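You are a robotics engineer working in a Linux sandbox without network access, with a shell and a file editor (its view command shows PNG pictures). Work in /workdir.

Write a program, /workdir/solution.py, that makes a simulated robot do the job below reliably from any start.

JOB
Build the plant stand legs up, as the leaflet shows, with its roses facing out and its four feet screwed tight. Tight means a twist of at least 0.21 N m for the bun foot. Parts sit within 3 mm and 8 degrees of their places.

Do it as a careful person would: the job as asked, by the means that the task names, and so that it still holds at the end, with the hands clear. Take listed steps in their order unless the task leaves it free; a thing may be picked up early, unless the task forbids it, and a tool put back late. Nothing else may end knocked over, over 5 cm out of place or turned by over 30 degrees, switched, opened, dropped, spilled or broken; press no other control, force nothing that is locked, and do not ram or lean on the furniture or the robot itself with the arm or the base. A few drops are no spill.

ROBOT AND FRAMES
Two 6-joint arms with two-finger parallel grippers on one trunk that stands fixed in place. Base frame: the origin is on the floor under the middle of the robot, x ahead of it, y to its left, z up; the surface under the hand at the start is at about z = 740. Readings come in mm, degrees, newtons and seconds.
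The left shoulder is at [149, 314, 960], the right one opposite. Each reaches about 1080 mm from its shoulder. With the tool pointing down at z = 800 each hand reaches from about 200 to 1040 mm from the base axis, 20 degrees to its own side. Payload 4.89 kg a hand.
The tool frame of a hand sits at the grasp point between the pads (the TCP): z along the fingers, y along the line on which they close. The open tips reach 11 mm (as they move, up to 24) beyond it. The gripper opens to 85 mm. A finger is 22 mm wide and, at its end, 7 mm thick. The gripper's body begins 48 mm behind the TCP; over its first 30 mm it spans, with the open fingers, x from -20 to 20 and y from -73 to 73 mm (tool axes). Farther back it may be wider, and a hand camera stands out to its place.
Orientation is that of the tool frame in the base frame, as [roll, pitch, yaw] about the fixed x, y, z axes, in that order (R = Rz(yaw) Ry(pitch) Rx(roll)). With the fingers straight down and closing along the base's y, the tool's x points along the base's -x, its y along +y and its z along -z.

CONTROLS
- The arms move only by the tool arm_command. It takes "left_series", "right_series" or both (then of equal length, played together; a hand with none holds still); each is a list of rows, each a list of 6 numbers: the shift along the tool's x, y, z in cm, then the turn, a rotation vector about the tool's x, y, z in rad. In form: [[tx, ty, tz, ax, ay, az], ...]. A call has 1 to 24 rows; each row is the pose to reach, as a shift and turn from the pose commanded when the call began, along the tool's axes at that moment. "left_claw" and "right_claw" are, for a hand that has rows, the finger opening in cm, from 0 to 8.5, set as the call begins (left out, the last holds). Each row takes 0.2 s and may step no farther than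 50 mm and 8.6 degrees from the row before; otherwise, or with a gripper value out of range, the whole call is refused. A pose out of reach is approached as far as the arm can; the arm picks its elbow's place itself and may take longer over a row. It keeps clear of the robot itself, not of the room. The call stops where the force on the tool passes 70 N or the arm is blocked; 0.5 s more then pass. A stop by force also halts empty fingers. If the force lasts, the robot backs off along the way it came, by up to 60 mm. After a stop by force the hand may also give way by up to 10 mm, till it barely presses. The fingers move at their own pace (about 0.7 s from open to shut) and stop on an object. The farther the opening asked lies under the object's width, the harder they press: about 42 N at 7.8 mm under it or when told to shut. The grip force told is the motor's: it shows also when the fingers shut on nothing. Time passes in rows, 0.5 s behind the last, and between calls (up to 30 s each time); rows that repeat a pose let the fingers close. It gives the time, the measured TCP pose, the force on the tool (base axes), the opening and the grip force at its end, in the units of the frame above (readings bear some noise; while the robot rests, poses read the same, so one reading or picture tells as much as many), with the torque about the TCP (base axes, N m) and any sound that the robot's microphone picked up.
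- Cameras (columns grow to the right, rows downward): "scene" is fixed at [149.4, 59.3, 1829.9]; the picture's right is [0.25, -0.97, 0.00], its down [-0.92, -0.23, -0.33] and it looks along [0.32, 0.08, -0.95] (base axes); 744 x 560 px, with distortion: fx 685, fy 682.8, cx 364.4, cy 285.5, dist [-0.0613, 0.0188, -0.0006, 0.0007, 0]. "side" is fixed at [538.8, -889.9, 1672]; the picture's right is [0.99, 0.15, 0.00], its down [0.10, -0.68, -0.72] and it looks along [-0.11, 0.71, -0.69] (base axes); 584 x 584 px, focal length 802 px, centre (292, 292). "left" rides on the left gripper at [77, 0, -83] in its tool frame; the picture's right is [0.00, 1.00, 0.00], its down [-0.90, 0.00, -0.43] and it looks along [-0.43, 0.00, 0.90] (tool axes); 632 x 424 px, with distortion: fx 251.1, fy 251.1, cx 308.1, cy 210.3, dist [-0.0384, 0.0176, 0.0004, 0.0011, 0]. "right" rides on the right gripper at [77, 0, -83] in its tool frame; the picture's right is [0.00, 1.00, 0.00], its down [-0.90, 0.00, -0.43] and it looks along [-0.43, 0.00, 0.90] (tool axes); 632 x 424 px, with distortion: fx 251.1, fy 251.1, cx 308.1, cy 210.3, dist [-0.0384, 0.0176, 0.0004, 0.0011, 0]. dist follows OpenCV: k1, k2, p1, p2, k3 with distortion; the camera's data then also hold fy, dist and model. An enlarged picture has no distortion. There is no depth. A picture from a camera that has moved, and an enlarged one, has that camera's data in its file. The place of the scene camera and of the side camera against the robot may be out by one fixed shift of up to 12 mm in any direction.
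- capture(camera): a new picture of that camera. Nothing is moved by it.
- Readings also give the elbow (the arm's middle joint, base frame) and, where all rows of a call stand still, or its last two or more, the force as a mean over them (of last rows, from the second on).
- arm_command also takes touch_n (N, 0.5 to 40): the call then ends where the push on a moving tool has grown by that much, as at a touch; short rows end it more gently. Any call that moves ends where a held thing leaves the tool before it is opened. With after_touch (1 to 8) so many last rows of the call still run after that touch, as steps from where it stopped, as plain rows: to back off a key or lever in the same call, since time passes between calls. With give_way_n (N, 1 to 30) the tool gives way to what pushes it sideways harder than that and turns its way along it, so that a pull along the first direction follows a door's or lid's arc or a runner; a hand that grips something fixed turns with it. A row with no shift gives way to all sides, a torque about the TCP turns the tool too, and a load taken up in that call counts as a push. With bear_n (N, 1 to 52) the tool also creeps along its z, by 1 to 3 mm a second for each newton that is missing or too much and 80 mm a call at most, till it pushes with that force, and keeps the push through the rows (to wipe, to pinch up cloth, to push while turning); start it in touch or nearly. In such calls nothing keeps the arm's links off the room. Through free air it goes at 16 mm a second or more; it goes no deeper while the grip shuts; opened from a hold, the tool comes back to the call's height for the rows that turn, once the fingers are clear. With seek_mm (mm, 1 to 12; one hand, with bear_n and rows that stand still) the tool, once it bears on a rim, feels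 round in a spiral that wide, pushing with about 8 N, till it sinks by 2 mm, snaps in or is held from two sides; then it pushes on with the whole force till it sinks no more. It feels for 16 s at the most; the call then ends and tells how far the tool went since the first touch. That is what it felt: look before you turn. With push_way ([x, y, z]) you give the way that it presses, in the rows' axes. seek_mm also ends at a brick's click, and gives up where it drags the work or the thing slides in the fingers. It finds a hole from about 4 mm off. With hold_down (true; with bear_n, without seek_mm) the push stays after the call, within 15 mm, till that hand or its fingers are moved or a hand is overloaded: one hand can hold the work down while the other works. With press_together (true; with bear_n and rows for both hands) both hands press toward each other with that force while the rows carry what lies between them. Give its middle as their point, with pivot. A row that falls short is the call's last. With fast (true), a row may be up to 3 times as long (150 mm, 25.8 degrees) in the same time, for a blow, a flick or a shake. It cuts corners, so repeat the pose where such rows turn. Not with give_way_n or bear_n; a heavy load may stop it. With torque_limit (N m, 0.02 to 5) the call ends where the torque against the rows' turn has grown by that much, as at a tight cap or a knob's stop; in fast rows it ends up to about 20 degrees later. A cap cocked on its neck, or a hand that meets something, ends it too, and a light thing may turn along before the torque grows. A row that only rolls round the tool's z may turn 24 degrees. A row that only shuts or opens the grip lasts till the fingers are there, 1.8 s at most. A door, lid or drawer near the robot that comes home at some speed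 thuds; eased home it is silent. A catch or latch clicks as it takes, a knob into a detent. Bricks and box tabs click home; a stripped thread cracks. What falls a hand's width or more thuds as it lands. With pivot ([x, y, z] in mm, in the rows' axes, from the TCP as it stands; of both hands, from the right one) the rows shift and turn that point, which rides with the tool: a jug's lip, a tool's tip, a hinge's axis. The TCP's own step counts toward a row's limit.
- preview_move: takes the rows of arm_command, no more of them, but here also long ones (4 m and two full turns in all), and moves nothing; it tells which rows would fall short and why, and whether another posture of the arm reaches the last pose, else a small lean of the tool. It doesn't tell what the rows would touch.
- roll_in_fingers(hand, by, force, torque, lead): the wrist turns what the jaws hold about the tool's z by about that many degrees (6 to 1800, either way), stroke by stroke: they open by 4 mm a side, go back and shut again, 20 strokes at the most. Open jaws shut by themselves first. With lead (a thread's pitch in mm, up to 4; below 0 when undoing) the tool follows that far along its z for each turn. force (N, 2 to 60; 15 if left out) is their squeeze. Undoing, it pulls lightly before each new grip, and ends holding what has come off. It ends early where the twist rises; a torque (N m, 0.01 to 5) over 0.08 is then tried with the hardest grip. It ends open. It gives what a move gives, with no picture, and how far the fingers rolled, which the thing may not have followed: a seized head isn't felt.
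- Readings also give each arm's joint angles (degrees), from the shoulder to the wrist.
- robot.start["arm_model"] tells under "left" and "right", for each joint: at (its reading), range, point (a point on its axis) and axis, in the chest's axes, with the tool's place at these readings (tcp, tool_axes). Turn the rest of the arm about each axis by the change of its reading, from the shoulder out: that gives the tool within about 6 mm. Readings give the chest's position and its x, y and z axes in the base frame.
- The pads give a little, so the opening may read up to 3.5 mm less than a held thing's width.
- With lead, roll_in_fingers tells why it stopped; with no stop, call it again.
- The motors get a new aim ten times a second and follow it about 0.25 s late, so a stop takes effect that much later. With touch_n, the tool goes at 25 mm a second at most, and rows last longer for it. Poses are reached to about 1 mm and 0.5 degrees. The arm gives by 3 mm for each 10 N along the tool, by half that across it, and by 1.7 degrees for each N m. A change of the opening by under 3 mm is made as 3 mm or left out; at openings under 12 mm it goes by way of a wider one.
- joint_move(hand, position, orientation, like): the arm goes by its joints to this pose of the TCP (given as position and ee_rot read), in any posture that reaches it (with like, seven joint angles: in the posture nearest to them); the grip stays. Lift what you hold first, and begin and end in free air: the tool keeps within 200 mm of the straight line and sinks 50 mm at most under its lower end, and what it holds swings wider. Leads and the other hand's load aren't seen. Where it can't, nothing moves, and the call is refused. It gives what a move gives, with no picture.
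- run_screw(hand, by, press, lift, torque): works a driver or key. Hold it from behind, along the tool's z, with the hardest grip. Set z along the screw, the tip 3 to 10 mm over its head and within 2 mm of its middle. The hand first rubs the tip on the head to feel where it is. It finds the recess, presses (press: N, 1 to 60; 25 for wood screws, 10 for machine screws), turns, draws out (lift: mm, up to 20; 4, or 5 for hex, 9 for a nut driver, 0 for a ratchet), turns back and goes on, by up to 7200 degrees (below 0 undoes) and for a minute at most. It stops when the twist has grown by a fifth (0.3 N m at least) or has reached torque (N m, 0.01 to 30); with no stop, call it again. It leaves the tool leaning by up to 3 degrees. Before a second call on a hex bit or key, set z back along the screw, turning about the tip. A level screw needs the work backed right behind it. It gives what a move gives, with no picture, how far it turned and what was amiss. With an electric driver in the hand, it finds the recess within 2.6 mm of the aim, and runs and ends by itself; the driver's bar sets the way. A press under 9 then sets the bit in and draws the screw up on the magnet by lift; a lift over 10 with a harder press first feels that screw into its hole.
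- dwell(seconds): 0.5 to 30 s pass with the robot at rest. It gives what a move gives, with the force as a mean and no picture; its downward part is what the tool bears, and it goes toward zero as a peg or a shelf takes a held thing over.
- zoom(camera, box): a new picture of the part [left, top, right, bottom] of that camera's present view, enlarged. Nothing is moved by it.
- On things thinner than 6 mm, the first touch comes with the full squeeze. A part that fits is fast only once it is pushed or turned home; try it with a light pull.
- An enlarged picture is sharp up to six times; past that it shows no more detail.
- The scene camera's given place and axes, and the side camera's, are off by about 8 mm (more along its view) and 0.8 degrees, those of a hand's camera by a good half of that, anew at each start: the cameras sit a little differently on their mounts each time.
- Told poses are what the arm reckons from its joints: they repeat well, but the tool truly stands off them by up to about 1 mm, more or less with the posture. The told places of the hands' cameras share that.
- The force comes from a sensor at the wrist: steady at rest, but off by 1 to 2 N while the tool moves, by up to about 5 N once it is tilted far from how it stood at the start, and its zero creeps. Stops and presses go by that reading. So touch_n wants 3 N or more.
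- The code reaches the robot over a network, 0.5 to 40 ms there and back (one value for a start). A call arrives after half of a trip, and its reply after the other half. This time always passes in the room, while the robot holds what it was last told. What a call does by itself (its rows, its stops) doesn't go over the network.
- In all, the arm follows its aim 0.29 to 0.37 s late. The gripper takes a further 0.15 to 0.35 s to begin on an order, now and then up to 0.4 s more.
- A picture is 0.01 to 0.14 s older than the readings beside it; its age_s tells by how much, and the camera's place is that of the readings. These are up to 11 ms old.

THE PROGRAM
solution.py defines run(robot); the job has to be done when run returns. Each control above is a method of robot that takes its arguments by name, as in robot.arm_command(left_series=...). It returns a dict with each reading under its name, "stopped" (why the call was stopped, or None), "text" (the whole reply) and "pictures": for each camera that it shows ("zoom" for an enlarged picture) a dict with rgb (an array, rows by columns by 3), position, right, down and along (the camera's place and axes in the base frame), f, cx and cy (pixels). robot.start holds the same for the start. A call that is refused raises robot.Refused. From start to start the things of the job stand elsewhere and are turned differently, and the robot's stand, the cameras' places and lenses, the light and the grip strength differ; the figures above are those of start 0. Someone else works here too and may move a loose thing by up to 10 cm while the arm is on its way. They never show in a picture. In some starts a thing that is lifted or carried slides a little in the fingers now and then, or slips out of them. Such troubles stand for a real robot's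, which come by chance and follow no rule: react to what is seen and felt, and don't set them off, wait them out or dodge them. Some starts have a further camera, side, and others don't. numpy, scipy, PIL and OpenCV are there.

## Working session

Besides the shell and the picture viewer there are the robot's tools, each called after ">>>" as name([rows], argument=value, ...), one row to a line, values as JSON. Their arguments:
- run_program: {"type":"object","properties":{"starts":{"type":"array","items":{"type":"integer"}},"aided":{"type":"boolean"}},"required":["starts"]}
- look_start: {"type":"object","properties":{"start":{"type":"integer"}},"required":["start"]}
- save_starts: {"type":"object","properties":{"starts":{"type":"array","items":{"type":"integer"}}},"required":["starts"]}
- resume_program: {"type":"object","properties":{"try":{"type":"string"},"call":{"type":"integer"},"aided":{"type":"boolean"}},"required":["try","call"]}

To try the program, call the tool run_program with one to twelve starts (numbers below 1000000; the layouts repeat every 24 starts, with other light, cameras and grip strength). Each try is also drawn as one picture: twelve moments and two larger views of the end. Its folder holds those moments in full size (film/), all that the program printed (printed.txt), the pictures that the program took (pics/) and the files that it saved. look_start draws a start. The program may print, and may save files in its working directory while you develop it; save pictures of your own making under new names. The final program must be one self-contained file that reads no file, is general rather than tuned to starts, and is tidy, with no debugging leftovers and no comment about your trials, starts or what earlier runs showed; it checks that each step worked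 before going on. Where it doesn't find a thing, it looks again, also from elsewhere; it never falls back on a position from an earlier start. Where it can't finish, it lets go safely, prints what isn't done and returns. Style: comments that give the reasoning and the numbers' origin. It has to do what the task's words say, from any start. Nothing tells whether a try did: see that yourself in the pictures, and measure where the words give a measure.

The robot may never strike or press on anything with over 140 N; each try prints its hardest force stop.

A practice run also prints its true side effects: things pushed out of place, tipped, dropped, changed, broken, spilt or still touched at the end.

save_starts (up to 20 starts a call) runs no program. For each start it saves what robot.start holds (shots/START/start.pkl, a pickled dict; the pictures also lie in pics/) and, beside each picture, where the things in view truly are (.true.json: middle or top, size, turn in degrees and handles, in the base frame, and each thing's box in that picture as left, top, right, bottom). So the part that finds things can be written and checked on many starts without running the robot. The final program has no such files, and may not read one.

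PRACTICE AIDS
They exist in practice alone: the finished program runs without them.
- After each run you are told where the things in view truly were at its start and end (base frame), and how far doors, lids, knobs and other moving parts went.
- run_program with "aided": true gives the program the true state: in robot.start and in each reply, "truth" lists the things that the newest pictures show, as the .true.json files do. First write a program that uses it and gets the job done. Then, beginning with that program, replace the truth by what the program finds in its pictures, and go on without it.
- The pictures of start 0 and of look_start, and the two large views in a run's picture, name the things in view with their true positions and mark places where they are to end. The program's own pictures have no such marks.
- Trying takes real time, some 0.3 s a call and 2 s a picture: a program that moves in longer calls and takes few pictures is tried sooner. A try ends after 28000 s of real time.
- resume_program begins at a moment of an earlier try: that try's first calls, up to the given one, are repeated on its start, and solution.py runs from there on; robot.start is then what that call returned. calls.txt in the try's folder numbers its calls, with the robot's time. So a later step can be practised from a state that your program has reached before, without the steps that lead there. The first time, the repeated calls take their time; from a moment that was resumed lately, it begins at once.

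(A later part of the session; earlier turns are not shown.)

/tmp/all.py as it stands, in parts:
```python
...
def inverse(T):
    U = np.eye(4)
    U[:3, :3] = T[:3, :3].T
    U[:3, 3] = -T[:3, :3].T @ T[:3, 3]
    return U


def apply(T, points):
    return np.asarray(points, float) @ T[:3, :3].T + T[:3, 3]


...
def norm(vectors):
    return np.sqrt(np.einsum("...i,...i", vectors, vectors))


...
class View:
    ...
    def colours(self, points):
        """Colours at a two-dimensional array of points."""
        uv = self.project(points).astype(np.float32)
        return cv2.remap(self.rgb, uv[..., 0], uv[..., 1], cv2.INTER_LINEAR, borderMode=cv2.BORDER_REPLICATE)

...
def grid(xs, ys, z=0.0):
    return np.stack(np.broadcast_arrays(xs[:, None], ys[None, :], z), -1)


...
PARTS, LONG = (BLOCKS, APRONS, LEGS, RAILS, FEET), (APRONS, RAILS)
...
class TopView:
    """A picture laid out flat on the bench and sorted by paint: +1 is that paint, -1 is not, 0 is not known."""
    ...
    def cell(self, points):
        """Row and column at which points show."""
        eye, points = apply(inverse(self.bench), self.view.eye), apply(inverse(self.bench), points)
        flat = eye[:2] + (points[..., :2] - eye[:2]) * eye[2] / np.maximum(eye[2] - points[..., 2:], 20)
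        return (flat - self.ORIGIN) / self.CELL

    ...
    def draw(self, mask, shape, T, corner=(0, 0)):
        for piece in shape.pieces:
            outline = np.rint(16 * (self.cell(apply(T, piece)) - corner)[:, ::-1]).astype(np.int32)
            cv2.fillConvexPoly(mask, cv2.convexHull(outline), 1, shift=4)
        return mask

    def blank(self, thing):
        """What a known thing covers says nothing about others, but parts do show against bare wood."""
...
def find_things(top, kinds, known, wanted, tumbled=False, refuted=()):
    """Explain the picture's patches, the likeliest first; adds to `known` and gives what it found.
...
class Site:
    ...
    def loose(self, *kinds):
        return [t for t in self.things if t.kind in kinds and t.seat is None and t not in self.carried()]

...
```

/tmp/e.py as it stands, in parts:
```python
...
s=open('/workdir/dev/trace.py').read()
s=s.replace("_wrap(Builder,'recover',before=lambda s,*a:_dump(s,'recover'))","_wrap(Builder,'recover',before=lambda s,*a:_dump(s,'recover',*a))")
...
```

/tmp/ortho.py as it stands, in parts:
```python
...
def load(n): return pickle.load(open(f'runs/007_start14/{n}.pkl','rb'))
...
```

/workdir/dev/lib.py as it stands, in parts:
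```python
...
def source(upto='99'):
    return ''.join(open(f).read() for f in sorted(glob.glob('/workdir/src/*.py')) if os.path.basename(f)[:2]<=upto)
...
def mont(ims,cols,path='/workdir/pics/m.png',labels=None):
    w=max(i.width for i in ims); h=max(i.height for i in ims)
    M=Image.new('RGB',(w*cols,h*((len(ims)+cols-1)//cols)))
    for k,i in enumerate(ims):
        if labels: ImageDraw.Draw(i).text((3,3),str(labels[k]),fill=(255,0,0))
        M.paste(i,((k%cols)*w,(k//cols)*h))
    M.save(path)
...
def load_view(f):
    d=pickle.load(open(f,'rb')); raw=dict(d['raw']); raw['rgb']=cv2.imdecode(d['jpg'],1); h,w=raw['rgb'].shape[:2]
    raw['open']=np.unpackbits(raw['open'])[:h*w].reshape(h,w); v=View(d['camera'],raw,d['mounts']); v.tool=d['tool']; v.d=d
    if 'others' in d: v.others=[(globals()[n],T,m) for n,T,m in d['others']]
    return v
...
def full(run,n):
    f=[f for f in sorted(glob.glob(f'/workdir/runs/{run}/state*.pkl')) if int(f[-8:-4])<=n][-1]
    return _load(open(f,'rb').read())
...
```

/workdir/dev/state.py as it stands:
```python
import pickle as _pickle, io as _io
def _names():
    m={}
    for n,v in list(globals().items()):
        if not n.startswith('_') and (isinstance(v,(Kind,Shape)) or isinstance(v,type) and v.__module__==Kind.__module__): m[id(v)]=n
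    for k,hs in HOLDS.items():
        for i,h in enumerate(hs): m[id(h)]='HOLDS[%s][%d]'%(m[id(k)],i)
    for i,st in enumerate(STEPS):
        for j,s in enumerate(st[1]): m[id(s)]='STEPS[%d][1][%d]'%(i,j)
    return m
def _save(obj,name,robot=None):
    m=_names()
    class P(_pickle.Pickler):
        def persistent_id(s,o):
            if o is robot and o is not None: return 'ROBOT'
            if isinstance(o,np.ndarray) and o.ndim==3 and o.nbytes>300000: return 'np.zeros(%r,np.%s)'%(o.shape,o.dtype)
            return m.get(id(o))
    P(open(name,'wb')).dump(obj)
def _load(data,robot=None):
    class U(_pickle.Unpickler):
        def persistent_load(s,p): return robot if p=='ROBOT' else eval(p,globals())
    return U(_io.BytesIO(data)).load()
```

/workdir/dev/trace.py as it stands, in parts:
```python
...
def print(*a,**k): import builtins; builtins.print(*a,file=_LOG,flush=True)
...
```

```bash
cd /workdir; cat dev/dry2.py; cat dev/dry.py | head -60
```

```text
"""dry2.py [layouts]  the real move sequence on a perfect, blind robot"""
import sys; sys.path.insert(0,'/workdir/dev'); sys.path.insert(0,'/tmp')
import dry
G=dry.source.__globals__; globals().update({k:v for k,v in G.items() if not k.startswith('__')}); site_for=dry.site_for
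class Sim(Builder):
    def __init__(s,n):
        s.rig,s.site=site_for(n); rig=s.rig; s.out=[]; s.rows=0; s.off=0; s.least=99
        if hasattr(rig,'loads'): s.site.loads=rig.loads
        eye,arms=rig.lenses['scene'].eye,rig.arms
        s.rests={h:rest_poses(arms[h],arms[other_hand(h)],s.site.bench,eye) for h in HANDS}
        s.parked={h:False for h in HANDS}
        def setq(h,T):
            q=arms[h].solve(T)
            if q is None: s.out.append('UNREACH'); return
            rig.reading[h+'_position']=T[:3,3].copy(); rig.reading[h+'_ee_rot']=Rotation.from_matrix(T[:3,:3]).as_euler('xyz',degrees=True); rig.reading[h+'_joint angles']=np.insert(q,2,0); rig.aim[h]=T
        def play(h,poses,opening=None,**k):
            for T in poses:
                setq(h,T); s.rows+=1; s.least=min(s.least,ball_gap(rig.balls(h)[None],rig.balls(other_hand(h)))[0])
                if h in s.site.loads:
                    p=apply(inverse(s.site.bench),T[:3,3]); s.off+=p[0]<20
                if h in s.site.loads: s.site.loads[h].part.pose=T@s.site.loads[h].seated
            if opening is not None: rig.reading[h+'_opening']=s.site.loads[h].hold.width if h in s.site.loads else opening
        rig.play=play
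        for h in HANDS: setq(h,s.rests[h][0][0]); s.parked[h]=True
        s.least=99
    def pick(s,part,grip):
        hand,hold=grip.hand,grip.hold
        s.travel(hand,grip.way()[-1],hold.opening,grip.out[-1][2]); s.go(hand,grip.way()[::-1])
        s.site.loads[hand]=Load(part,hold,inverse(hold.tool)); s.rig.reading[hand+'_opening']=hold.width; s.go(hand,grip.way()); return True
    def sight_held(s,*a,**k): return True
    def sight_stand(s,*a): pass
    def sight_seat(s,hand,kind,seat): return s.site.stand.pose@seat
    def sight_built(s,*a,**k): return True
    def look(s,*a,**k): return None
    def let_go(s,hand):
        l=s.site.loads.pop(hand); l.part.pose=s.rig.pose(hand)@l.seated; s.rig.reading[hand+'_opening']=l.hold.opening
    def start_on(s,hand,pose,mouth,feel): s.move(hand,raised(s.site.loads[hand].tool_for(pose),mouth)); return True
    def lower(s,hand,pose,early): s.move(hand,raised(s.site.loads[hand].tool_for(pose),early)); s.early.append(early)
    def press_home(s,*a): return True
    def screw(s,hand,pose): s.lower(hand,pose,0); s.let_go(hand)
    def survey(s,*a):
        for h in HANDS: s.park(h)
def one(n):
    t=time.time(); b=Sim(n); b.early=[]; out=b.out; G['print']=lambda *a:out.append(str(a[0]))
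    G['Site'].stands_still=lambda *a:True
    pk=Sim.pick; n_p=[0]
    def pick(s,p,g):
        n_p[0]+=1
        if '-v' in sys.argv: out.append('%s%s%d/%.0f'%(p.kind.name.split()[-1][0].upper(),g.hand[0],dry.tilt(g.tool),(g.hold.tool@[0,0,tip_reach(g.hold.width),1])[2]))
        return pk(s,p,g)
    b.pick=lambda p,g:pick(b,p,g)
    b.build()
    left=[f"{c}x{k.name}" for k,_,c in b.steps_left()]
    o=[]; [o.append(x) for x in out if not o or x!=o[-1] or '-v' in sys.argv]
    return f'{n} picks {n_p[0]} rows {b.rows} off {b.off} gap {b.least:.0f} T={time.time()-t:.0f} {"LEFT "+left[0] if left else ""} | '+('; ' if '-v' not in sys.argv else ' ').join(o)[:400]+(' early '+str([int(e) for e in b.early[:8]]) if '-v' in sys.argv else '')
if __name__=='__main__':
    import multiprocessing as mp
    with mp.Pool(2) as p:
        for l in p.imap(one,[int(a) for a in sys.argv[1:] if a[0]!='-'] or [k for k in range(24) if k not in (9,10,13)]): print(l,flush=True)
"""dry.py [layouts]  plans the whole job offline"""
import sys; sys.path.insert(0,'/workdir/dev'); sys.path.insert(0,'/tmp')
from lib import *
def site_for(s):
    f=f'/workdir/sites/{s}.pkl'
    if not os.path.exists(f):
        runs=[d for p in ('022','021','016') for d in glob.glob(f'/workdir/runs/{p}_start{s}')]
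        if runs: b=state(runs[0].split('/')[-1]+'/'); rig,site=b.rig,b.site
        else:
            rig,v,m=load_mosaic(s); b=find_bench(v); st=find_top(m,b)
            tr=[t for t in truth(s) if t['name']=='stand top'][0]
            y=heading(st.pose[:3,0]); y+=wrap(tr['yaw']-y,90)
            T=shift(*tr['centre'][:2],740)@turn('z',y); rig.mounts['scene']=inverse(m.told)@T@inverse(st.pose)@m.pose; st.pose=T
            b=find_bench(v); b=fit([v],BENCH,b,lying_freedom(3,.3),4,frame=b@shift(300,-400))[0]
            site=Site(b,rig.loads); site.things=[st]; site.doubt=0
            top=site.take_in(m,False); site.clutter=find_clutter(top); site.seen=top.seen
        os.makedirs('/workdir/sites',exist_ok=True)
        pickle.dump(dict(bench=site.bench,seen=site.seen,mounts=rig.mounts,clutter=[(c[0].boxes,c[1],c[2]) for c in site.clutter],things=[(t.kind.name,t.pose,None,t.support) for t in site.things],reading={k:v for k,v in rig.reading.items() if k not in('pictures',)}),open(f,'wb'))
    d=pickle.load(open(f,'rb')); rig=rig_for(s,d['reading']); rig.mounts.update(d['mounts'])
    site=Site(d["bench"],rig.loads); site.doubt=0; site.seen=d['seen']; site.clutter=[(Shape(hidden=b),T,m) for b,T,m in d['clutter']]
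    K={k.name:k for k in (TOP,PEGS,RACKS,SHEET)+PARTS}
    site.things=[Thing(K[n],T,sup) for n,T,_,sup in d['things']]
    return rig,site
def tilt(T): return round(np.degrees(np.arccos(np.clip(-T[2,2],-1,1)))*np.sign(T[2,0]+1e-9))
def dry(rig,site,verbose=False):
    busy='left'; out=[]; t0=time.time(); fails=[]
    for kind,seats,n in STEPS:
        seats=[x for x in seats if not any(t.kind is kind and abs(t.seat[:3,0]@x[:3,0])>.9 and kind is RAILS for t in site.built_in())]
        tries=0
        while n and tries<12:
            tries+=1; t=time.time()
            if not site.loose(kind): out.append('NONE '+kind.name); break
            plan=Planner(rig,site).next_move(site.loose(kind),seats,busy)
            if not plan:
                p=site.loose(kind)[0]; out.append('FAIL %s %s'%(kind.name,apply(inverse(site.bench),p.middle).round()[:2])); fails.append((p,p.pose,[(t,t.pose) for t in site.things]))
                part,seat=p,seats[0]; part.pose=site.stand.pose@seat
            else:
                part,pick,put,seat=plan; busy=pick.hand
                if verbose or seat is None and (pick.hold not in HOLDS[part.kind] or part.kind is not FEET) or pick.cost+pick.hold.cost>9 or time.time()-t>3: out.append("%s%s%s%d(%.0f,%.0f%s)%s"%("T"*(pick.hold not in HOLDS[part.kind])+"*"*(seat is None),part.kind.name.split()[-1][0].upper(),busy[0],tilt(pick.tool),pick.cost,put.cost,'e%d'%put.early if put.early else '', ' %.0fs'%(time.time()-t) if time.time()-t>3 else ''))
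                part.pose=put.pose
            if seat is not None:
                part.seat=part.place=seat; seats=[x for x in seats if x is not seat]; n-=1
        if n and tries>=12: out.append('LOOP '+kind.name)
    return ' '.join(out)+' T=%.0f'%(time.time()-t0),fails
def one(s):
    rig,site=site_for(s); m={k.name:n for k,n in site.missing().items() if n}
    return f'{s} {m or ""} {dry(rig,site)[0]}'
if __name__=='__main__':
    import multiprocessing as mp
    with mp.Pool(2) as p:
        for l in p.imap(one,[int(a) for a in sys.argv[1:]] or range(24)): print(l,flush=True)
```

```bash
cd /workdir; cat > /tmp/vs.py <<'EOF'
# vs.py RUN mosaicN stateN ...: laid-flat mosaic with the things of a later state drawn in
import sys; sys.path.insert(0,'/workdir/dev')
from lib import *
ims=[];labels=[]
for a in sys.argv[1:]:
    run,n=a.split(':'); run=run.replace('_','_start'); n=int(n)
    f=[f for f in sorted(glob.glob(f'/workdir/runs/{run}/v*_mosaic.pkl')) if int(os.path.basename(f)[1:5])<=n][-1]; v=load_view(f)
    sf=[f for f in sorted(glob.glob(f'/workdir/runs/{run}/state*.pkl')) if int(f[-8:-4])>=n][0]; b=_load(open(sf,'rb').read())[0]
    B=b.site.bench; top=TopView(v,B); im=Image.fromarray(np.uint8(np.clip(v.colours(apply(B,grid(np.arange(-30,630,1.5),np.arange(-1000,30,1.5)))),0,255))); d=ImageDraw.Draw(im)
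    for t in b.site.loose(*PARTS):
        for piece in t.shape.pieces[:2]:
            h=cv2.convexHull(np.float32(top.cell(apply(t.pose,piece))[:,::-1]))[:,0]; d.line([tuple(p) for p in np.vstack([h,h[:1]])],fill=(255,0,0))
        d.text(tuple(top.cell(t.middle)[::-1]+8),'%s%d'%(t.kind.name.split()[-1][0],100*t.support),fill=(255,255,0))
    ims.append(im); labels.append(a)
mont(ims,min(len(ims),2),labels=labels)
EOF
python3 /tmp/vs.py 030_32:314 030_32:467 030_24:332 030_42:503
```

```text
Traceback (most recent call last):
  File "/tmp/vs.py", line 8, in <module>
    sf=[f for f in sorted(glob.glob(f'/workdir/runs/{run}/state*.pkl')) if int(f[-8:-4])>=n][0]; b=_load(open(sf,'rb').read())[0]
                                                                                                   ^^^^^
NameError: name '_load' is not defined. Did you mean: 'Load'?
```

View /workdir/pics/m.png

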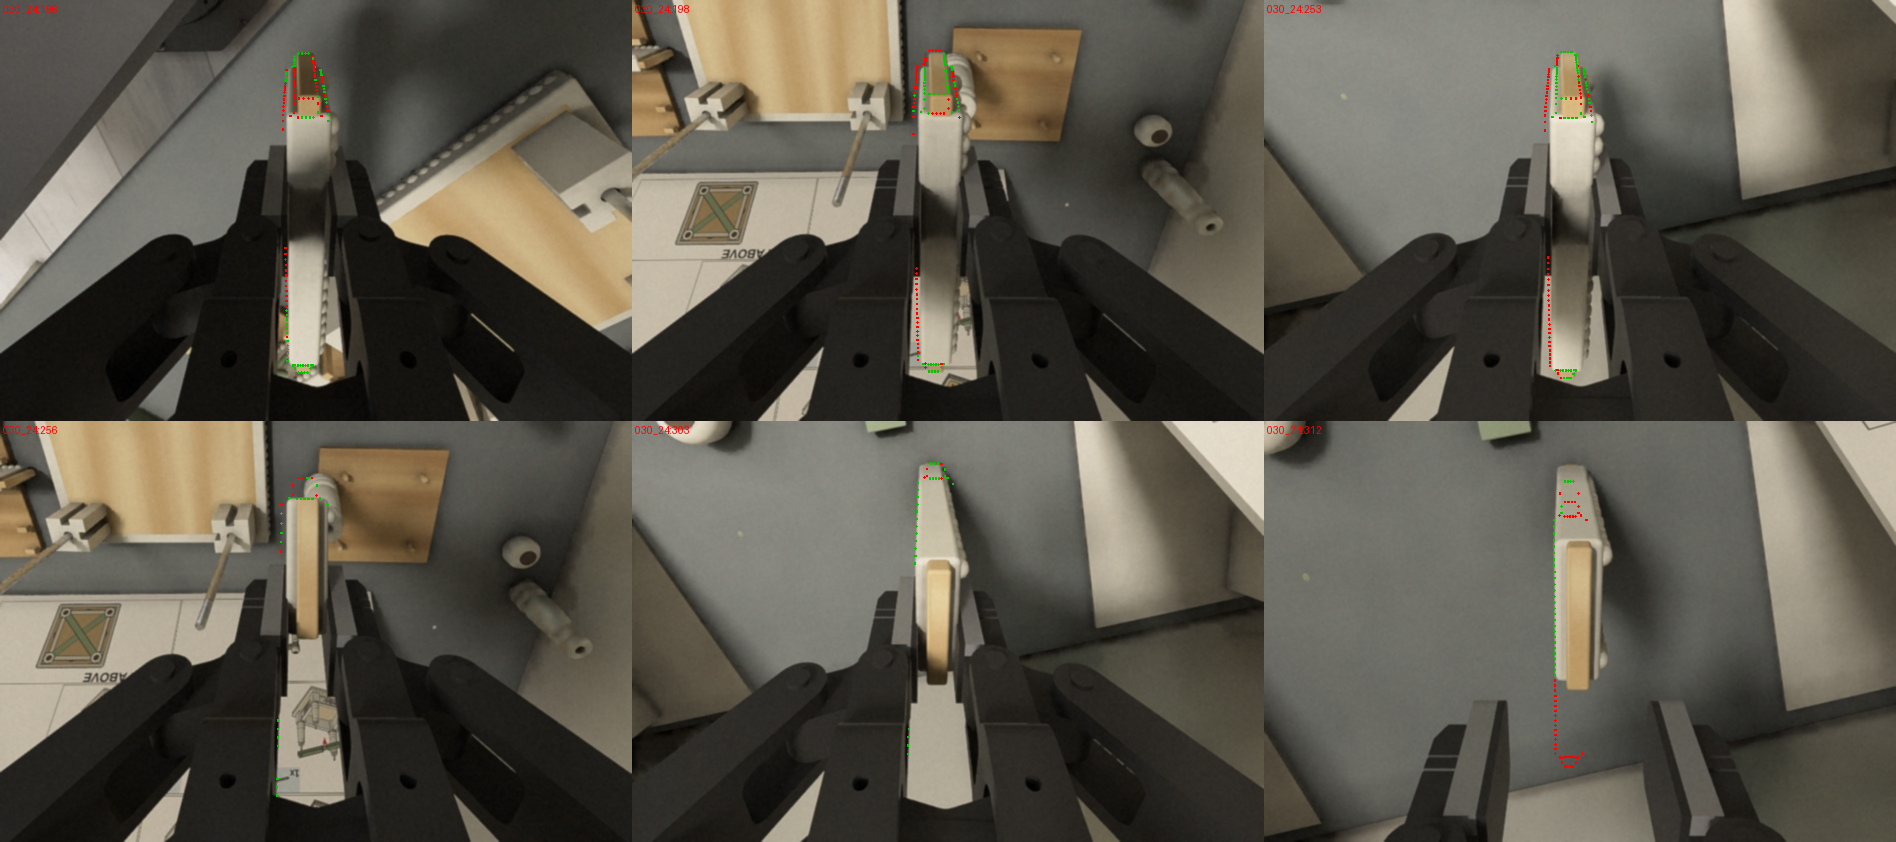

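```bash
cd /workdir; sed -i 's/^from lib import \*/from lib import *; from lib import _load/' /tmp/vs.py; python3 /tmp/vs.py 030_32:314 030_32:467 030_24:332 030_42:503 && echo ok
```

```text
ok
```

View /workdir/pics/m.png

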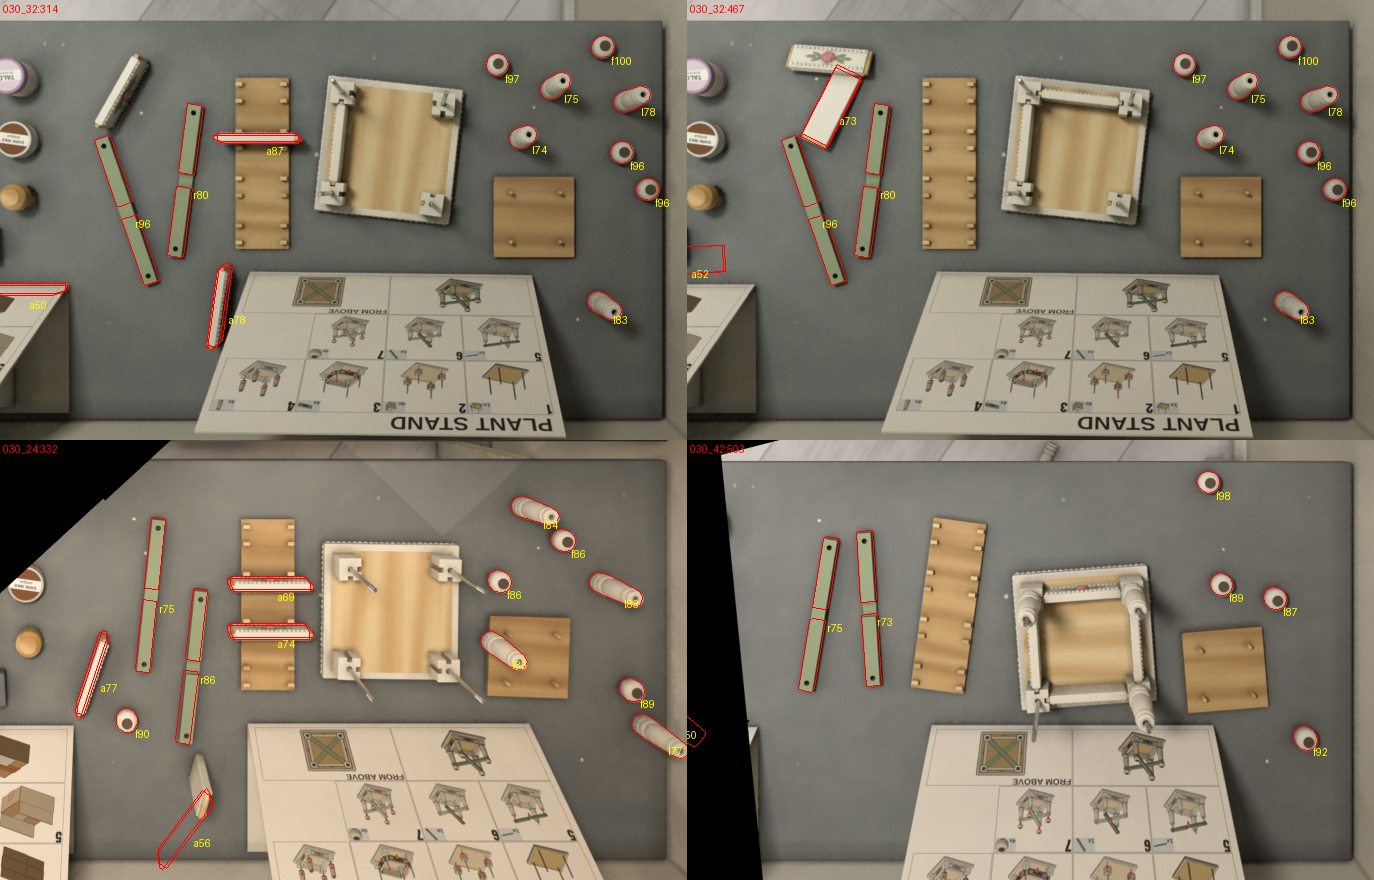

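```bash
cd /workdir; cat > /tmp/fs.py <<'EOF'
import sys; sys.path.insert(0,'/workdir/dev')
import lib
from lib import *; from lib import _load
G=lib.source.__globals__
def cover(top,thing,paints):
    inside=top.draw(np.zeros(top.seen.shape,np.uint8),thing.shape,thing.pose)
    near=cv2.dilate(inside,np.ones((5,5),np.uint8)); rim=cv2.dilate(inside,np.ones((9,9),np.uint8))-near
    p=paints[thing.kind.paint]; cells=top.cell(apply(thing.pose,thing.kind.skin))
    return p[inside>0].mean() if inside.any() else -1,np.mean(p[rim>0]>0.2) if rim.any() else 1,np.mean(top.seen[inside>0]) if inside.any() else 0
out=[]
fs=[f for r in ('030*','023*') for f in sorted(glob.glob(f'/workdir/runs/{r}/v*_mosaic.pkl'))]
last=None; keep=[]
for f in fs:
    r=f.split('/')[-2]; keep+=[f]*(sum(k.split('/')[-2]==r for k in keep)<2)
for f in keep[int(sys.argv[1])::2]:
    run=f.split('/')[-2]; n=int(os.path.basename(f)[1:5]); v=load_view(f)
    sf=[s for s in sorted(glob.glob(f'/workdir/runs/{run}/state*.pkl')) if int(s[-8:-4])>=n]
    if not sf: continue
    try: b=_load(open(sf[0],'rb').read())[0]
    except Exception as e: print(e); continue
    site=b.site; top=TopView(v,site.bench); true=site.loose(*PARTS); known=[t for t in site.things if t not in true and t.kind not in PARTS or t.seat is not None]
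    for t in known: top.blank(t)
    cf=G['confirm']; cands=[]
    def conf(view,kind,*a):
        t=cf(view,kind,*a); cands.append((t,cover(top,t,top.paints))); return t
    G['confirm']=conf
    found=find_things(top,PARTS,known,{k:9 for k in PARTS},True)
    G['confirm']=cf
    for t,c in cands:
        if t in found:
            ok=any(u.kind is t.kind and norm(u.middle-t.middle)<6 and u.support>0.6 for u in true)
            out.append((run,n,t.kind.name,ok,t.support,*c,apply(inverse(site.bench),t.middle).round()))
pickle.dump(out,open(f'/tmp/fs{sys.argv[1]}.pkl','wb'))
EOF
export OMP_NUM_THREADS=1; timeout 550 python3 /tmp/fs.py 0 & timeout 550 python3 /tmp/fs.py 1; wait; python3 - <<'EOF'
import pickle,numpy as np
np.set_printoptions(suppress=True,precision=2)
O=pickle.load(open('/tmp/fs0.pkl','rb'))+pickle.load(open('/tmp/fs1.pkl','rb'))
for k in sorted({o[2] for o in O}):
    A=np.array([o[4:8] for o in O if o[2]==k and o[3]]); print(k,len(A),'sup',np.percentile(A[:,0],[0,5,50]),'in',np.percentile(A[:,1],[0,5,50]),'rim',np.percentile(A[:,2],[100,95,50]),'seen',np.percentile(A[:,3],[0,5]))
F=[o for o in O if not o[3]]; print(len(F))
for o in sorted(F,key=lambda o:-(o[4]+o[5]/2-o[6]))[:34]: print(o[0][:3],o[0][-2:],o[1],o[2][-5:],np.array(o[4:8]),o[8])
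EOF
```

```text
apron 110 sup [0.63 0.68 0.84] in [0.19 0.32 0.52] rim [0.01 0.   0.  ] seen [0.89 1.  ]
bun foot 120 sup [0.76 0.88 0.96] in [0.29 0.55 0.6 ] rim [0.02 0.   0.  ] seen [0.54 1.  ]
corner block 88 sup [0.74 0.76 0.91] in [0.25 0.58 0.68] rim [0.01 0.   0.  ] seen [0.27 1.  ]
cross rail 60 sup [0.73 0.74 0.78] in [0.17 0.19 0.38] rim [0. 0. 0.] seen [1. 1.]
leg 110 sup [0.7  0.76 0.82] in [0.46 0.52 0.83] rim [0.1 0.  0. ] seen [0.62 0.73]
4
030 35 29 apron [0.58 0.38 0.   1.  ] [  54. -489.   20.]
030 32 152 apron [0.51 0.86 0.28 1.  ] [ 404. -957.   20.]
030 32 37 apron [0.51 0.86 0.29 1.  ] [ 404. -957.   20.]
030 30 32 apron [0.51 0.98 0.52 1.  ] [ 455. -924.   20.]
```

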